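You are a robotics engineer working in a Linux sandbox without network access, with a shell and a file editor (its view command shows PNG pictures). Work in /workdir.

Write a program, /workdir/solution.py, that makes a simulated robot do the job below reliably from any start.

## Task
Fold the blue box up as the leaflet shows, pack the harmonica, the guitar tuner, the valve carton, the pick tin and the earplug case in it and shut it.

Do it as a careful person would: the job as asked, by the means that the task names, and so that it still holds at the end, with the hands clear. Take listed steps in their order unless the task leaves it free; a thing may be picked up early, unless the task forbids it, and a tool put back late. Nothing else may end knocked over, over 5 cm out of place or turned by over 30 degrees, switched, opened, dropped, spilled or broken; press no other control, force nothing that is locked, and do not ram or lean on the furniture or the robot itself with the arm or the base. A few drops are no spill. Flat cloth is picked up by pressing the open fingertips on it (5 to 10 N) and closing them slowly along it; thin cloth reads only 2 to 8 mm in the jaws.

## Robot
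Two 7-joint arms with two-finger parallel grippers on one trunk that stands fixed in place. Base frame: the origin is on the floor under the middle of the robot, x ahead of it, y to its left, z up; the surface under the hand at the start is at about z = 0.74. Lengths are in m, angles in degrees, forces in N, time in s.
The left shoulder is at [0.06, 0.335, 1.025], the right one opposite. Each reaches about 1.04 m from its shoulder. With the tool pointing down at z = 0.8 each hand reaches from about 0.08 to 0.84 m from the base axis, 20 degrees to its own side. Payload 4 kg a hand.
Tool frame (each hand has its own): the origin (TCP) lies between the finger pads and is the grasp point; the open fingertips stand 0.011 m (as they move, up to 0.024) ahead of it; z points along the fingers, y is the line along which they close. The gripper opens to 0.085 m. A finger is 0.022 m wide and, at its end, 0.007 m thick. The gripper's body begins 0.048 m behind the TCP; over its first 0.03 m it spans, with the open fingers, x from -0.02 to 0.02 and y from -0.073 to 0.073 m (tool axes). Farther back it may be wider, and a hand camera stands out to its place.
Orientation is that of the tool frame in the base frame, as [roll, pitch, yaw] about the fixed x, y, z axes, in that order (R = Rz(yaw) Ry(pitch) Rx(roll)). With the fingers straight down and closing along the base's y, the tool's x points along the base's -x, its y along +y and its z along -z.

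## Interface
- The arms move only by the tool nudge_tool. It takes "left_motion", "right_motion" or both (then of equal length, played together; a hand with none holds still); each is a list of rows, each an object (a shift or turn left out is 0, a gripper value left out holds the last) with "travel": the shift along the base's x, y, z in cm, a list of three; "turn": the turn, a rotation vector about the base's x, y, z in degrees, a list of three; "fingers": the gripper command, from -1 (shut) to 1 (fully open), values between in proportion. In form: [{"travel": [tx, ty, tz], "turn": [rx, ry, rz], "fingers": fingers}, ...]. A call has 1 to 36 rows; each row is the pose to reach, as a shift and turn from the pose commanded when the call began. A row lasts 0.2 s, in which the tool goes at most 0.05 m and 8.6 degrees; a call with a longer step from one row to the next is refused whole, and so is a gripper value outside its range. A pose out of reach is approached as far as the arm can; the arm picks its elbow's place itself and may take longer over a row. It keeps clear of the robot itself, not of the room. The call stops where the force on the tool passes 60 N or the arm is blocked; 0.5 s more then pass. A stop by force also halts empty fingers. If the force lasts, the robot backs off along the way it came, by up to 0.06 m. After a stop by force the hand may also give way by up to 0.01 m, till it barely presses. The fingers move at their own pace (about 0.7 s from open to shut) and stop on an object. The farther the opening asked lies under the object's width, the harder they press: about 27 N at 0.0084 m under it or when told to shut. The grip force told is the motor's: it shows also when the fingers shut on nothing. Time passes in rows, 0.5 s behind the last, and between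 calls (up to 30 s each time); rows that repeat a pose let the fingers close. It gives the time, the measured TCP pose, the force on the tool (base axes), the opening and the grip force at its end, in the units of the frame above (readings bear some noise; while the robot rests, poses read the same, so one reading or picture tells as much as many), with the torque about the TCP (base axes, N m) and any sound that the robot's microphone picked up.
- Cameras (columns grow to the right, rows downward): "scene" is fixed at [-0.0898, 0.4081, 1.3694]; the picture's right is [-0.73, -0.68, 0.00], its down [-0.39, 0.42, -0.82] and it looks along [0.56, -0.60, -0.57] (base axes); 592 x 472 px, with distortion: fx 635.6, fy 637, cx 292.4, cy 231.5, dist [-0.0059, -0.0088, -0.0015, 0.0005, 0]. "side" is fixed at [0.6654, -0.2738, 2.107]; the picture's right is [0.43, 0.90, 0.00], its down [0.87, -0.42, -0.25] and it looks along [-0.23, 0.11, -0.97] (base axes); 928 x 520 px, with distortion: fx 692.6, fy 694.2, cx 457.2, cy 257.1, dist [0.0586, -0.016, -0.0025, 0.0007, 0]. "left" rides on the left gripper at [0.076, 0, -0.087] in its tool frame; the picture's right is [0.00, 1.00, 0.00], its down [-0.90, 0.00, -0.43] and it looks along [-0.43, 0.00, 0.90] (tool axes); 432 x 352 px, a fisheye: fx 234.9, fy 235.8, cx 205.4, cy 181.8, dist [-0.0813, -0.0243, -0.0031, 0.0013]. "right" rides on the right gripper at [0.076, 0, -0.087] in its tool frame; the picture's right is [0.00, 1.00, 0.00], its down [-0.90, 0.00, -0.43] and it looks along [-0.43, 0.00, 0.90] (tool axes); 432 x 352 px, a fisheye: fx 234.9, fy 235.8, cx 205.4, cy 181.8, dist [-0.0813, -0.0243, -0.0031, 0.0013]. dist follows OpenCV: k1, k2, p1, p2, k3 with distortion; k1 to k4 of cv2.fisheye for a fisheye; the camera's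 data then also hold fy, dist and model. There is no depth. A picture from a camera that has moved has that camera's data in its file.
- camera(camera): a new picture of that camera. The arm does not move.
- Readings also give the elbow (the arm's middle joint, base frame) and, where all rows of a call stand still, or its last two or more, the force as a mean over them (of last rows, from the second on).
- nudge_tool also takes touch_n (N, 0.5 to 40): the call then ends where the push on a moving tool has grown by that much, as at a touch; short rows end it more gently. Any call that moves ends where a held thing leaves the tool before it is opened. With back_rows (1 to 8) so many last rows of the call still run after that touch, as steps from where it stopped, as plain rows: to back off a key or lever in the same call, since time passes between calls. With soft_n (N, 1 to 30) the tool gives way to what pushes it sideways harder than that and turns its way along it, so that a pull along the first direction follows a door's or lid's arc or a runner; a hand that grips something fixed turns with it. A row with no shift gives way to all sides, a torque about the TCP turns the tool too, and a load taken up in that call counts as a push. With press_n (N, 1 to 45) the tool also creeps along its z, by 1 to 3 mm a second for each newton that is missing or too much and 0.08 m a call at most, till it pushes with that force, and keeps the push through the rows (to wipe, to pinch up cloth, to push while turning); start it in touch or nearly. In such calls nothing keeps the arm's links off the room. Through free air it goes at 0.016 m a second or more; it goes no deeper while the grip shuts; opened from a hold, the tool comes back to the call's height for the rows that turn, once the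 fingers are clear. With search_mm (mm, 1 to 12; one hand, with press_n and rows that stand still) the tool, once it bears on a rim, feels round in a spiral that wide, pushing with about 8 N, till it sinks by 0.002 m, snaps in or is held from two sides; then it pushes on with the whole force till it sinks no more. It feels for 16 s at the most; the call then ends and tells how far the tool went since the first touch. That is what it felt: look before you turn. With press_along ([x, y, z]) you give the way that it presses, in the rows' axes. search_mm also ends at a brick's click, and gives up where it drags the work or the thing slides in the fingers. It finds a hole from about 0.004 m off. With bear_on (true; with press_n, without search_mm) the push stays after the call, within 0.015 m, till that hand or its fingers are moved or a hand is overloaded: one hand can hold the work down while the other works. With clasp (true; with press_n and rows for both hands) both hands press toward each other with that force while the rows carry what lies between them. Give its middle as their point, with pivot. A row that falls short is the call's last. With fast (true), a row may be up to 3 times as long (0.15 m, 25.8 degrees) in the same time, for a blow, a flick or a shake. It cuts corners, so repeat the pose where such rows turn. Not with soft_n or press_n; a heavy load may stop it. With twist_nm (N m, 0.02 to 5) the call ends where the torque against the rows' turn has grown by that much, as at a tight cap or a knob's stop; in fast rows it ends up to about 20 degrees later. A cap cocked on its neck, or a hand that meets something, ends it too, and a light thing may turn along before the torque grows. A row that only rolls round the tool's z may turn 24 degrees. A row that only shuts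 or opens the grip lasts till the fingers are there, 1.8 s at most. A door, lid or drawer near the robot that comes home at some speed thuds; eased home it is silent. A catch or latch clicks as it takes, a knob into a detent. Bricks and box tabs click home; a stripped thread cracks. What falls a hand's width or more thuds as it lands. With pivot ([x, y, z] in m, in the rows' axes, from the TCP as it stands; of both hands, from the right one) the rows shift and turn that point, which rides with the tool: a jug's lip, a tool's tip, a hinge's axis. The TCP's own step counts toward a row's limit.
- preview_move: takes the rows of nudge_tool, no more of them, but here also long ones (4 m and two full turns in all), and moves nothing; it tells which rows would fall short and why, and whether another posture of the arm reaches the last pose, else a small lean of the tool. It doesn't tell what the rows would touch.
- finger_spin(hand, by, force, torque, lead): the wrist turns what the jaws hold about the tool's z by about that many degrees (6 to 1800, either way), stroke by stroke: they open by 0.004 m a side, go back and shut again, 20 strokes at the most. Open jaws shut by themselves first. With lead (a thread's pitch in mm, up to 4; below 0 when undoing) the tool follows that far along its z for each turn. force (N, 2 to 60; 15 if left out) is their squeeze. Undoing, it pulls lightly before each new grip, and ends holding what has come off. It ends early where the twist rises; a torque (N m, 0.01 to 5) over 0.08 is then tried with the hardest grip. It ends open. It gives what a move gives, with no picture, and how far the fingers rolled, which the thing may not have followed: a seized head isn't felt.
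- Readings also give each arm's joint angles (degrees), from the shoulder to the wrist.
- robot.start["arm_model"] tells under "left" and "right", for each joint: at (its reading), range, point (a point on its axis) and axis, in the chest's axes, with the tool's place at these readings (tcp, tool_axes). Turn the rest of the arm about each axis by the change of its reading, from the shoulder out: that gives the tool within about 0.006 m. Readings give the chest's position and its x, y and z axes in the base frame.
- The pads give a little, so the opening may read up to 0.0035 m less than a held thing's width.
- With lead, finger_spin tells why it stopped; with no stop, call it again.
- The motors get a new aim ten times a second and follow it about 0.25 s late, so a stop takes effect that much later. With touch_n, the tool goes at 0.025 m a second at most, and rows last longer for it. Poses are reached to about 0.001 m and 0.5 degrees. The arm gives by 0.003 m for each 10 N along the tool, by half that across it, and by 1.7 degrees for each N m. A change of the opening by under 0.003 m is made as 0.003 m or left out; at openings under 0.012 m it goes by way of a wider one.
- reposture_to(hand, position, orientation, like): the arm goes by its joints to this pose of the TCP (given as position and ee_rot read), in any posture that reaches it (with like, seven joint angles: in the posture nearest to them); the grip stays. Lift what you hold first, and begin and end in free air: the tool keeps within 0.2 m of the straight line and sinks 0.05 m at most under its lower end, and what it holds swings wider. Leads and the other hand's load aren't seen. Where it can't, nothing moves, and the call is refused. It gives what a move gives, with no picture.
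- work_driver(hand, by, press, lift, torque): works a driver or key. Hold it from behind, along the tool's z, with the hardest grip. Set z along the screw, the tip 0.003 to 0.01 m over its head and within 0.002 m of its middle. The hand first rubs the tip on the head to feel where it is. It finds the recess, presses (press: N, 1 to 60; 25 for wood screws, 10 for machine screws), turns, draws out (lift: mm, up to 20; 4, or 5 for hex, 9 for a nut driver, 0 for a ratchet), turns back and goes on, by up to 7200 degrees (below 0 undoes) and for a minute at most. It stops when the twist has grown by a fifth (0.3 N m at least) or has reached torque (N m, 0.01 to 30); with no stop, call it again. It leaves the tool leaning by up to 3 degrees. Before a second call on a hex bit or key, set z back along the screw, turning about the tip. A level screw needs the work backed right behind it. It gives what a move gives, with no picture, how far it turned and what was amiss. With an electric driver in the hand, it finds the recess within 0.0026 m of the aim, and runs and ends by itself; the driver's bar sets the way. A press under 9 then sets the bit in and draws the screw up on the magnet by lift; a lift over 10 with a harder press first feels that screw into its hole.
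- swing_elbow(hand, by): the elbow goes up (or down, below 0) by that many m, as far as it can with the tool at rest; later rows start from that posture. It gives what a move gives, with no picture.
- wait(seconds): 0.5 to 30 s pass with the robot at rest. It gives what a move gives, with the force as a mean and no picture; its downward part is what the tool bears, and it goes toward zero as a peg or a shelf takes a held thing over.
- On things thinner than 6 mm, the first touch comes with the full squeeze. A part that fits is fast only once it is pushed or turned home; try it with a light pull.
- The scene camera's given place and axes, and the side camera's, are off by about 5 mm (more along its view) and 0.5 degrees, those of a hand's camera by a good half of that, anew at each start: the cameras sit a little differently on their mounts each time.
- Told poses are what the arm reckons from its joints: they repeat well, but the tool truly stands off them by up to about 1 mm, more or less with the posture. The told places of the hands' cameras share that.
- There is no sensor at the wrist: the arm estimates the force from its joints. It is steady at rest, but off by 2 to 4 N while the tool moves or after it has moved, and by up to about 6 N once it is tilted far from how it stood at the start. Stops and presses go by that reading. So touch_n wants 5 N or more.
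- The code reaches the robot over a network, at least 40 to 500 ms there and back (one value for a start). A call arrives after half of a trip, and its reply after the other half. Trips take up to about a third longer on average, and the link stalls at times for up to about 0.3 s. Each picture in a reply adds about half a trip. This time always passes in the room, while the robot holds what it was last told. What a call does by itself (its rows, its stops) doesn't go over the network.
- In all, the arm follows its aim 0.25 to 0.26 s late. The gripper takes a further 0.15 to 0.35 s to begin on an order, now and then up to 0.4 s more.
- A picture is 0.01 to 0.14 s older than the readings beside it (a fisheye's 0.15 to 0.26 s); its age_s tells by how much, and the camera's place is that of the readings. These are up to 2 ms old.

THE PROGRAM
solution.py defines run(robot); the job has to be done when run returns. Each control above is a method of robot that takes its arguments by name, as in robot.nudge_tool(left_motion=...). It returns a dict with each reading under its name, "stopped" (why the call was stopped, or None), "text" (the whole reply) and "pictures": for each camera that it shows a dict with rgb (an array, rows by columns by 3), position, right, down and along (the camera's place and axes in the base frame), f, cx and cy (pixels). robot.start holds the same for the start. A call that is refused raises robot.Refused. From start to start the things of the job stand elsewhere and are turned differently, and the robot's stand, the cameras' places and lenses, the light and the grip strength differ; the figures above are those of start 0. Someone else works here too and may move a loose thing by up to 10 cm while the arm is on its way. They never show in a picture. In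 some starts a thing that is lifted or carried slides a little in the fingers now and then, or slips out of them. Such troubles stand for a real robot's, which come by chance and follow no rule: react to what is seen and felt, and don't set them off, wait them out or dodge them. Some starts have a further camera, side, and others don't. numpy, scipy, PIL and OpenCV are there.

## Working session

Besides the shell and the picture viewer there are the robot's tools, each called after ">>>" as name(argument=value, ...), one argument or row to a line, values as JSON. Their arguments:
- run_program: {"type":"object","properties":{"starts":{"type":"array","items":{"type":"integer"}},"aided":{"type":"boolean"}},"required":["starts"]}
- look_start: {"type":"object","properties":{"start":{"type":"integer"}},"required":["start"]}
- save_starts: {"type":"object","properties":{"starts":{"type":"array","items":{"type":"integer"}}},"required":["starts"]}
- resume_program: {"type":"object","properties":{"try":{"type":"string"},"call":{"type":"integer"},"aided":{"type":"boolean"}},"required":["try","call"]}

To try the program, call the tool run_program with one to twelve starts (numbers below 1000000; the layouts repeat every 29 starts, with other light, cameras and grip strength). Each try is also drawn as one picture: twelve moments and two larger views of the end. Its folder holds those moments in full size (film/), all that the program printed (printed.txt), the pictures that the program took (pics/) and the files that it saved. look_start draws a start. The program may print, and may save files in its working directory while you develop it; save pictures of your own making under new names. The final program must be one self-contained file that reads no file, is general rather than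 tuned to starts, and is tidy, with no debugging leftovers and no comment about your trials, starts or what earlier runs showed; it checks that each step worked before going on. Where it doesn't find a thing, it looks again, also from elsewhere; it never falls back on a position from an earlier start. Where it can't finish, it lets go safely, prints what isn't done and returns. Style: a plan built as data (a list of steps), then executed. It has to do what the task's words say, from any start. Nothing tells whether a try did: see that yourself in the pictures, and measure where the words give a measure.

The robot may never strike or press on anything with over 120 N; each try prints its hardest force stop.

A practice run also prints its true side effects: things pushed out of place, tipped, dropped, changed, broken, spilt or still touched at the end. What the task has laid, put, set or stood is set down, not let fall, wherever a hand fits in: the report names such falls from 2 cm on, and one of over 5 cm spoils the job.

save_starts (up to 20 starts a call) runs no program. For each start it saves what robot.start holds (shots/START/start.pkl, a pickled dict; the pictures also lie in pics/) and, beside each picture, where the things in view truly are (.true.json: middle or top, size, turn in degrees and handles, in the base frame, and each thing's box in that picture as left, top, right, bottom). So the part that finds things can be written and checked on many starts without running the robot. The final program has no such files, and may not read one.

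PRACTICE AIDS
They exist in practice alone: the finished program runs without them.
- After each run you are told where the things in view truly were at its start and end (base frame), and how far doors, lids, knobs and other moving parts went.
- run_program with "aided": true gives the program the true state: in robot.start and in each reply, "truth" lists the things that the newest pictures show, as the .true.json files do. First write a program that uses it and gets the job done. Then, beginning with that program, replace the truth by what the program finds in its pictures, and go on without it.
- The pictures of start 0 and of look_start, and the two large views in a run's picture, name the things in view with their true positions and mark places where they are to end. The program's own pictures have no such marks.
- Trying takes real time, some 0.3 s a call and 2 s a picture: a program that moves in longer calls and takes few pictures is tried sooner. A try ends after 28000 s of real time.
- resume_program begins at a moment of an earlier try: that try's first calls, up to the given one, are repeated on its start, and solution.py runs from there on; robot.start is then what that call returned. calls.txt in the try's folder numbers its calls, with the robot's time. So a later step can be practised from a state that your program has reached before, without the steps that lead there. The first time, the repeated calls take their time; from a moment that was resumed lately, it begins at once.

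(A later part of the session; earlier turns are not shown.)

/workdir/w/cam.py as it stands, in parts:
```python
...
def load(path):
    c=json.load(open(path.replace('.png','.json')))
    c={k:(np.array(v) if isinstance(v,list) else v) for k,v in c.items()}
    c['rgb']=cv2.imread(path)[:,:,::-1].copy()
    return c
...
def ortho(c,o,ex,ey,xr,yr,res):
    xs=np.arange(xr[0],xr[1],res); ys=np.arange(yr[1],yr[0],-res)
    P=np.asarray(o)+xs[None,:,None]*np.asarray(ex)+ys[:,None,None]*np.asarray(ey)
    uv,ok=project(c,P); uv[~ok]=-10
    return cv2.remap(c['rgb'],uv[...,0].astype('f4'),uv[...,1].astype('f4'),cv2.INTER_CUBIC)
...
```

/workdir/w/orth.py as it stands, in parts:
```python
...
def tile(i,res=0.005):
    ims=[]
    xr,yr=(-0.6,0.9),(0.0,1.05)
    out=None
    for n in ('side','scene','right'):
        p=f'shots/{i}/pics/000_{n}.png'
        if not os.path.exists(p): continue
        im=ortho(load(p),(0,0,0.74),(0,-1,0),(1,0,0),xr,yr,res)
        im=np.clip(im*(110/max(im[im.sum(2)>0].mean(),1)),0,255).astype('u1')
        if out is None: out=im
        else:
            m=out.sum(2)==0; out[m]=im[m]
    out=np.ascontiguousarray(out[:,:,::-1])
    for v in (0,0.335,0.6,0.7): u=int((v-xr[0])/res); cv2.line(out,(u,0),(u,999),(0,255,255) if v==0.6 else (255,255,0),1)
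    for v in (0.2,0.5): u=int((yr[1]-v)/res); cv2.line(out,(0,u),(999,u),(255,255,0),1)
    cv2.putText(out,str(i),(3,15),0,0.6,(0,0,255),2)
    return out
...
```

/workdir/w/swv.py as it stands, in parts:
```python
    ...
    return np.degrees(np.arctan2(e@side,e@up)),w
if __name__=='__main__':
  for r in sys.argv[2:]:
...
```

>>> resume_program(
  try="035_start1",
  call=225,
  aided=true,
)

```text
start 1: the program ran to its end; ended at 618 s after 23 calls; force stops 0; side effects: none; picture: runs/037_start1/film.png
truly, at the start (base frame, m): blue box middle [0.434, -0.176, 0.741], turned -176.0 degrees; harmonica middle [0.406, 0.305, 0.749], turned 7.0 degrees; blue box inside top [0.434, -0.178, 0.743], turned -176.0 degrees; guitar tuner middle [0.484, 0.14, 0.748], turned -130.0 degrees; valve carton middle [0.27, 0.057, 0.752], turned -149.0 degrees; pick tin middle [0.391, 0.123, 0.749], turned -12.0 degrees; earplug case middle [0.267, 0.257, 0.749], turned -154.0 degrees; orange t-shirt middle [0.615, 0.445, 0.778], its own corners (two of the hem, then the upper outer ends) [[0.603, 0.426, 0.745], [0.612, 0.477, 0.746], [0.585, 0.533, 0.745], [0.676, 0.395, 0.745]], the middle of its top edge [0.608, 0.47, 0.813], 18% lying open; card tray middle [0.615, 0.455, 0.762], turned -90.0 degrees; blue box front wall middle [0.426, -0.068, 0.741], turned to -0.0 degrees (shut 90.0, open 0.0); blue box wall top middle [0.424, -0.038, 0.741], turned to -0.0 degrees (shut 90.0, open 0.0); folded orange t-shirt middle [0.363, 0.49, 0.771], turned -89.0 degrees; blue box inner wall middle [0.422, -0.009, 0.741], turned to -0.0 degrees (shut 90.0, open 0.0); blue box left front ear middle [0.549, -0.06, 0.741], turned to -0.0 degrees (shut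 90.0, open 0.0); blue box left side middle [0.557, -0.167, 0.741], turned to 0.0 degrees (shut 90.0, open 0.0); folded orange t-shirt middle [0.373, 0.495, 0.75], turned -91.0 degrees
truly, at the end (base frame, m): blue box middle [0.532, -0.149, 0.741], turned -176.0 degrees; harmonica middle [0.406, 0.305, 0.749], turned 7.0 degrees; blue box inside top [0.532, -0.151, 0.743], turned -176.0 degrees; guitar tuner middle [0.484, 0.14, 0.748], turned -130.0 degrees; valve carton middle [0.27, 0.057, 0.752], turned -149.0 degrees; pick tin middle [0.391, 0.123, 0.749], turned -12.0 degrees; earplug case middle [0.267, 0.257, 0.749], turned -154.0 degrees; blue box right side middle [0.435, -0.156, 0.768], turned to 89.1 degrees (shut 90.0, open 0.0); blue box right lid wing middle [0.436, -0.283, 0.86], turned to 50.1 degrees (shut 90.0, open 0.0); blue box wall top middle [0.527, -0.071, 0.795], turned to 88.7 degrees (shut 90.0, open 0.0); blue box right back ear middle [0.47, -0.232, 0.768], turned to 88.7 degrees (shut 90.0, open 0.0); blue box inner wall middle [0.527, -0.074, 0.769], turned to 90.6 degrees (shut 90.0, open 0.0); blue box front wall middle [0.526, -0.067, 0.768], turned to 89.5 degrees (shut 90.0, open 0.0); blue box lid flap middle [0.542, -0.29, 0.931], turned to 91.6 degrees (shut 90.0, open 0.0); blue box lid middle [0.542, -0.29, 0.852], turned to 28.5 degrees (shut 90.0, open 0.0); blue box back wall middle [0.539, -0.249, 0.76], turned to 44.9 degrees (shut 90.0, open 0.0)
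truly, parts that move: blue box front wall turns from 90 (shut) to 0 (open) degrees: -0 at the start, -0 to 89.5 on the way, 89.5 at the end; blue box wall top turns from 90 (shut) to 0 (open) degrees: -0 at the start, -0 to 90.4 on the way, 88.7 at the end; blue box inner wall turns from 90 (shut) to 0 (open) degrees: -0 at the start, -0 to 90.6 on the way, 90.6 at the end; blue box left front ear turns from 90 (shut) to 0 (open) degrees: -0 at the start, -0 to -0 on the way, -0 at the end; blue box left side turns from 90 (shut) to 0 (open) degrees: 0 at the start, 0 to 89.4 on the way, 89.1 at the end; blue box lid flap turns from 90 (shut) to 0 (open) degrees: 91.1 at the start, 91 to 99.7 on the way, 91.6 at the end; blue box lid turns from 90 (shut) to 0 (open) degrees: 25.9 at the start, 25 to 60.7 on the way, 28.5 at the end; blue box left lid wing turns from 90 (shut) to 0 (open) degrees: 44.3 at the start, 44.3 to 101.7 on the way, 83.7 at the end
resumed after dry
229  L[-103.6  121.7  154.7] F[-3  0  0] R[101.9 121.7 153.8] F[ 6 -1  1] box[-6.8 -2.5]-1 bw=45 llw=98 lid=25 lf=91 rlw=88
231  L[-103.1   46.7  148.9] F[-2  1  2] R[101.8  45.9 148.3] F[ 5 -2  3] box[ -7.5 -41.6]-2 bw=47 llw=100 lid=41 lf=91 rlw=87
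232  L[-102.6   -9.9  113.5] F[-2  2  2] R[101.8 -10.3 111.6] F[ 4 -3  2] box[ -7.5 -40.6]-3 llw=102 lid=61 lf=91 rlw=85
233  L[-103.   -25.9   86.2] F[-2  0  2] R[101.6 -26.8  84.5] F[ 4 -1  1] box[ -4.1 -34.8]-5 llw=91 lid=57 lf=91 rlw=88
234  L[-102.1  -29.5   69. ] F[0 1 0] R[101.8 -30.5  69.3] F[ 6 -2  2] box[ -2.9 -32.9]-4 llw=91 lid=56 lf=91 rlw=85
== in: call 236 t=558 wall=31 llw=91 lid=56 lf=91 rlw=85
237  L[-110.7  -30.4   68.4] F[1 2 1] R[109.3 -30.5  68.5] F[ 2 -1  0] box[ -0.9 -33. ]-4 llw=84 lid=56 lf=91 rlw=84
238  box[ -0.9 -33. ]-4 llw=84 lid=56 lf=91 rlw=84
239  L[ -99.2 -199.5  150. ] F[1 0 0] R[115.1 -30.7 158.7] F[ 2 -2  0] box[ -0.9 -33. ]-4 bw=68 llw=84 lid=56 lf=91 rlw=84
240  R[ -0.2 -17.4 120.7] F[ 0 -4  1] box[-93.4  -8.4]6 bw=68 llw=84 lid=55 lf=94 rlw=84
241  R[  0.7 -36.3  59.1] F[ 0 -3  0] box[-94.6 -10.4]5 bw=68 lid=55 lf=100 rlw=83
242  box[-95.6 -10.3]5 bw=70 lid=49 lf=95 rlw=50
243  R[  0.5 -36.1 128.9] F[ 1 -3  1] box[-93.2 -19.5]-0 bw=45 lid=28 lf=92 rlw=50
246  box[-93.2 -19.5]-0 bw=45 lid=28 lf=92 rlw=50
247  box[-93.2 -19.5]-0 bw=45 lid=28 lf=92 rlw=50
== shut: call 248 t=618 wall=117 bw=45 lid=28 lf=92 rlw=50
```

```bash
cd /workdir; cat > w/o2.py <<'E'
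import sys; sys.path.insert(0,'w')
from cam import *
import json
def frame(i):
    for n in ('scene','side','right','left'):
        try: d=json.load(open(f'shots/{i}/pics/000_{n}.true.json'))
        except: continue
        for x in (d if isinstance(d,list) else d['things']):
            if x['name']=='blue box': return np.array(x['centre']),x['yaw']
if __name__=='__main__':
  ims=[]
  for i,n in ((12,'side'),(26,'right')):
    c,yaw=frame(i); a=np.radians(yaw); ex=np.array([np.cos(a),np.sin(a),0]); ey=np.array([-np.sin(a),np.cos(a),0])
    im=ortho(load(f'shots/{i}/pics/000_{n}.png'),(c[0],c[1],0.7432),ey,-ex,(-0.22,0.36),(-0.17,0.17),0.0004)
    im=np.ascontiguousarray(np.clip(im*1.5,0,255).astype('u1')[:,:,::-1])
    for y in range(-200,360,20):
        u=int((y+220)/0.4); cv2.line(im,(u,0),(u,849),(0,255,255) if y%100==0 else (120,120,120),1); cv2.putText(im,str(y),(u,12),0,0.4,(0,0,255))
    for x in (-140,-120,-100,100,120,140):
        u=int((x+170)/0.4); cv2.line(im,(0,u),(1449,u),(120,120,120),1)
    ims.append(im)
  cv2.imwrite('w/a.png',np.vstack(ims))
E
python3 w/o2.py
```

```text
(no output)
```

View /workdir/w/a.png

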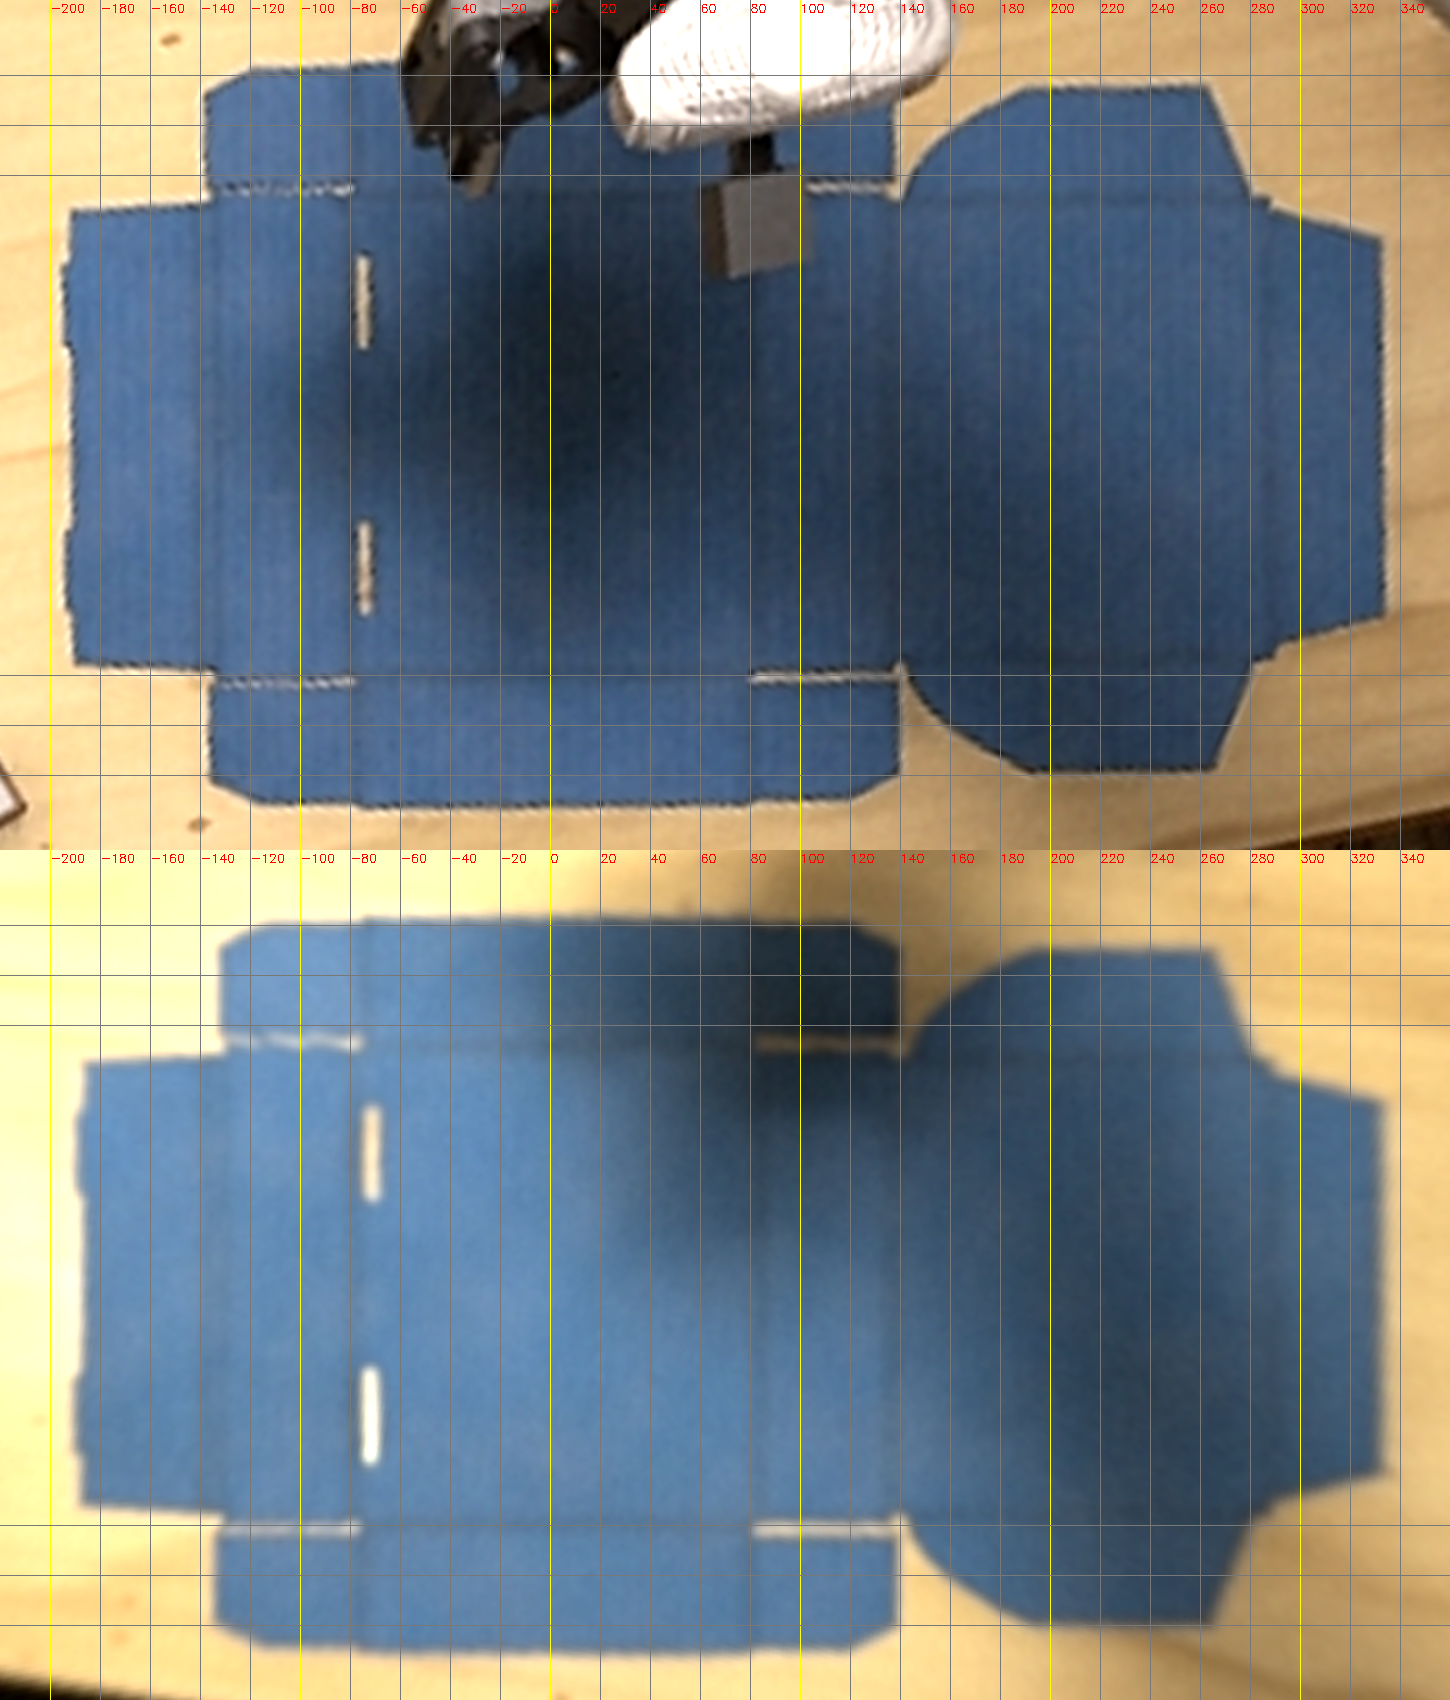

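```bash
cd /workdir; ls; ls w; cat w/m1_rig.py
```

```text
pics
runs
shots
solution.py
start0
w
__pycache__
a.png
b.png
built.py
c.png
cam.py
d.png
dev.py
fitk.py
fitk2.py
lg.py
lib.py
logs
m1_rig.py
m3_job.py
mont.py
o2.py
orth.py
p.sh
q.py
states
swv.py
tr.py
"""Folds a roll-end mailer box from its flat blank, packs five things in it and shuts it.

Lengths are in mm and angles in degrees. The box frame has its origin on the table under
the middle of the box's floor, x toward the near side wall, y toward the lid and z up.
"""
import cv2
import numpy as np
from scipy.optimize import least_squares
from scipy.spatial.transform import Rotation

LEFT, RIGHT = "left", "right"
HANDS = (LEFT, RIGHT)
X, Y, Z = np.eye(3)


class Failed(Exception):
    """A step could not be done."""


def vec(*values):
    return np.array(values, float)


def unit(v):
    return np.asarray(v, float) / np.linalg.norm(v)


def sin(degrees):
    return np.sin(np.radians(degrees))


def cos(degrees):
    return np.cos(np.radians(degrees))


def wrap(degrees, period=360.0):
    return (degrees + period / 2) % period - period / 2


def turn(axis, degrees):
    return Rotation.from_rotvec(unit(axis) * np.radians(degrees)).as_matrix()


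def rotvec(matrix):
    return Rotation.from_matrix(matrix).as_rotvec(degrees=True)


def from_rotvec(degrees):
    return Rotation.from_rotvec(degrees, degrees=True).as_matrix()


def upright(x_axis, lean=(0, 0)):
    """Tool axes for fingers that point down, the wrist leaning by the given (x, y) degrees."""
    x_axis = unit(x_axis)
    axes = np.column_stack([x_axis, np.cross(-Z, x_axis), -Z])
    return from_rotvec(np.cross(Z, vec(lean[0], lean[1], 0))) @ axes


def heading_and_lean(axes):
    """The inverse of upright."""
    up = -axes[:, 2]
    lean = up[:2] / max(np.linalg.norm(up[:2]), 1e-9) * np.degrees(np.arccos(np.clip(up[2], -1, 1)))
    x_axis = from_rotvec(-np.cross(Z, vec(*lean, 0))) @ axes[:, 0]
    return np.degrees(np.arctan2(x_axis[1], x_axis[0])), lean


class Frame:
    """A place and heading on the table."""

    def __init__(self, origin, yaw):
        self.origin, self.yaw, self.axes = vec(*origin), float(yaw), turn(Z, yaw)

    def world(self, points):
        return np.asarray(points, float) @ self.axes.T + self.origin

    def local(self, points):
        return (np.asarray(points, float) - self.origin) @ self.axes

    def moved(self, shift, yaw=0.0):
        return Frame(self.world(vec(shift[0], shift[1], 0)), self.yaw + yaw)


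# ---------------------------------------------------------------------------- the robot

FULL_OPENING = 85.0
FINGER_HALF_WIDTH = 11.0
FINGER_THICKNESS = 7.0
TIP_TO_WRIST = 333.0
WRIST_REACH = (262.0, 705.0)
JOINT_GIVE = vec(1.07, 1.07, 1.07, 1.07, 1.5, 1.5, 1.5)  # mrad for each N m
SLACK_ROLL = {LEFT: -15.0, RIGHT: 18.0}  # the tool's heading, against the arm's, with the last joint centred


def tip_ahead(opening):
    """How far the fingertips stand ahead of the TCP."""
    return np.sqrt(57.5 ** 2 - (opening / 2 - 5.6) ** 2) - 33.0


class Arm:
    """One arm's commanded pose, last readings and kinematics, in the base frame."""

    def __init__(self, name, start):
        self.name = name
        self.model = start["arm_model"][name]
        self.shoulder = (vec(*start["chest position"]) + self.model["point"][1]) * 1000
        self.read(start)
        self.aim_tcp, self.aim_axes, self.aim_opening = self.tcp, self.axes, min(self.opening, FULL_OPENING)

    def read(self, reply):
        self.tcp = vec(*reply[self.name + "_position"]) * 1000
        self.axes = Rotation.from_euler("xyz", reply[self.name + "_ee_rot"], degrees=True).as_matrix()
        self.force = vec(*reply[self.name + "_force"])
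        self.opening = reply[self.name + "_grip_width"] * 1000
        self.joints = vec(*reply[self.name + "_joint angles"])

    @property
    def tip(self):
        return self.tcp + self.axes[:, 2] * tip_ahead(self.opening)

    @property
    def aim_tip(self):
        return self.aim_tcp + self.aim_axes[:, 2] * tip_ahead(self.aim_opening)

    def give(self, force):
        """How far the fingertip yields to a force on it, in the arm's present posture."""
        points, axes = np.vstack([self.model["point"], self.model["tcp"]]), np.array(self.model["axis"], float)
        for k, angle in enumerate(self.joints - self.model["at"]):
            spin = turn(axes[k], angle)
            points[k + 1:] = points[k] + (points[k + 1:] - points[k]) @ spin.T
            axes[k + 1:] = axes[k + 1:] @ spin.T
        levers, along = np.cross(axes, points[-1] - points[:-1]), self.axes[:, 2]
        return levers.T @ (JOINT_GIVE * (levers @ force)) + 0.11 * force + 0.2 * along * (along @ force)

    def stretch(self, tip, axes):
        """The distance from the shoulder to the wrist."""
        return np.linalg.norm(tip - axes[:, 2] * TIP_TO_WRIST - self.shoulder)

    def slack_heading(self, tip, axes):
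        out = tip - axes[:, 2] * TIP_TO_WRIST - self.shoulder
        return np.degrees(np.arctan2(out[1], out[0])) + SLACK_ROLL[self.name]

    def roll(self, tip, axes):
        """About how far the last joint stands off the middle of its range."""
        return wrap(heading_and_lean(axes)[0] - self.slack_heading(tip, axes))

    def within_reach(self, tip, axes, about=None):
        """The given tool axes, tilted (about an axis, if one is given) no more than the wrist needs."""
        about = np.cross(Z, tip - self.shoulder) if about is None else about
        options = [turn(about, sign * angle) @ axes for angle in range(0, 41) for sign in (1, -1)]
        stretches = np.array([self.stretch(tip, option) for option in options])
        return options[np.argmin(np.abs(stretches - np.clip(stretches, *WRIST_REACH)))]

    def halfway(self, first, second):
        """The pose between two others by which the last joint keeps off its stop."""
        lean = (heading_and_lean(first[1])[1] + heading_and_lean(second[1])[1]) / 2
        a, b = (self.slack_heading(*pose) + self.roll(*pose) for pose in (first, second))
        tip, middle = (first[0] + second[0]) / 2, (a + b) / 2
        return tip, self.within_reach(tip, upright(vec(cos(middle), sin(middle), 0), lean))


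class Rig:
    """Moves the fingertips along paths. A waypoint is (tip, tool axes, opening); None keeps a value."""

    def __init__(self, robot):
        self.robot = robot
        self.arms = {name: Arm(name, robot.start) for name in HANDS}
        self.sounds = []

    def call(self, control, **arguments):
        reply = getattr(self.robot, control)(**arguments)
        if LEFT + "_position" in reply:
            for arm in self.arms.values():
                arm.read(reply)
        self.sounds += [line for line in reply["text"].splitlines() if line.startswith("sound")]
        return reply

    def wait(self, seconds):
        self.call("wait", seconds=seconds)

    def reposture(self, hand, tip, axes, like):
        arm = self.arms[hand]
        tcp = tip - axes[:, 2] * tip_ahead(arm.aim_opening)
        self.call("reposture_to", hand=hand, position=(tcp / 1000).tolist(), like=list(like),
                  orientation=Rotation.from_matrix(axes).as_euler("xyz", degrees=True).tolist())
        arm.aim_tcp, arm.aim_axes = arm.tcp, arm.axes

    def rows(self, hand, path, step):
        arm = self.arms[hand]
        tcp, axes, opening = arm.aim_tcp, arm.aim_axes, arm.aim_opening
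        rows = []
        for waypoint in path:
            tip, new_axes, new_opening = (list(waypoint) + [None, None])[:3]
            new_axes = axes if new_axes is None else new_axes
            opening = opening if new_opening is None else new_opening
            ahead = tip_ahead(opening)
            start = tcp + axes[:, 2] * ahead
            tip = start if tip is None else tip
            spin = rotvec(new_axes @ axes.T)
            length = np.linalg.norm(tip - start) + np.radians(np.linalg.norm(spin)) * ahead
            count = max(1, int(np.ceil(max(length / step, np.linalg.norm(spin) / 8.0))))
            for part in np.arange(1, count + 1) / count:
                row_axes = from_rotvec(spin * part) @ axes
                rows.append((start + (tip - start) * part - row_axes[:, 2] * ahead, row_axes, opening))
            tcp, axes = rows[-1][:2]
        return rows

    def move(self, paths, step=45.0, **options):
        """Plays the hands' paths together. Returns why the motion stopped early, or None."""
        rows = {hand: self.rows(hand, path, step) for hand, path in paths.items()}
        count = max(map(len, rows.values()))
        for first in range(0, count, 36):
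            parts = {hand: [r[min(k, len(r) - 1)] for k in range(first, min(first + 36, count))]
                     for hand, r in rows.items()}
            motions = {hand + "_motion": [self.row(self.arms[hand], *row) for row in part]
                       for hand, part in parts.items()}
            reply = self.call("nudge_tool", **motions, **options)
            stopped = reply["stopped"] or ("out of reach" if "out of reach" in reply["text"] else None)
            for hand, part in parts.items():
                arm = self.arms[hand]
                arm.aim_tcp, arm.aim_axes, arm.aim_opening = part[-1]
            if stopped:
                for hand, arm in self.arms.items():
                    if reply["stopped"] or hand + " hand out of reach" in reply["text"]:
                        arm.aim_tcp, arm.aim_axes = arm.tcp, arm.axes
                return stopped
        return None

    @staticmethod
    def row(arm, tcp, axes, opening):
        return {"travel": ((tcp - arm.aim_tcp) / 10).tolist(),
                "turn": rotvec(axes @ arm.aim_axes.T).tolist(),
                "fingers": float(np.clip(2 * opening / FULL_OPENING - 1, -1, 1))}
```

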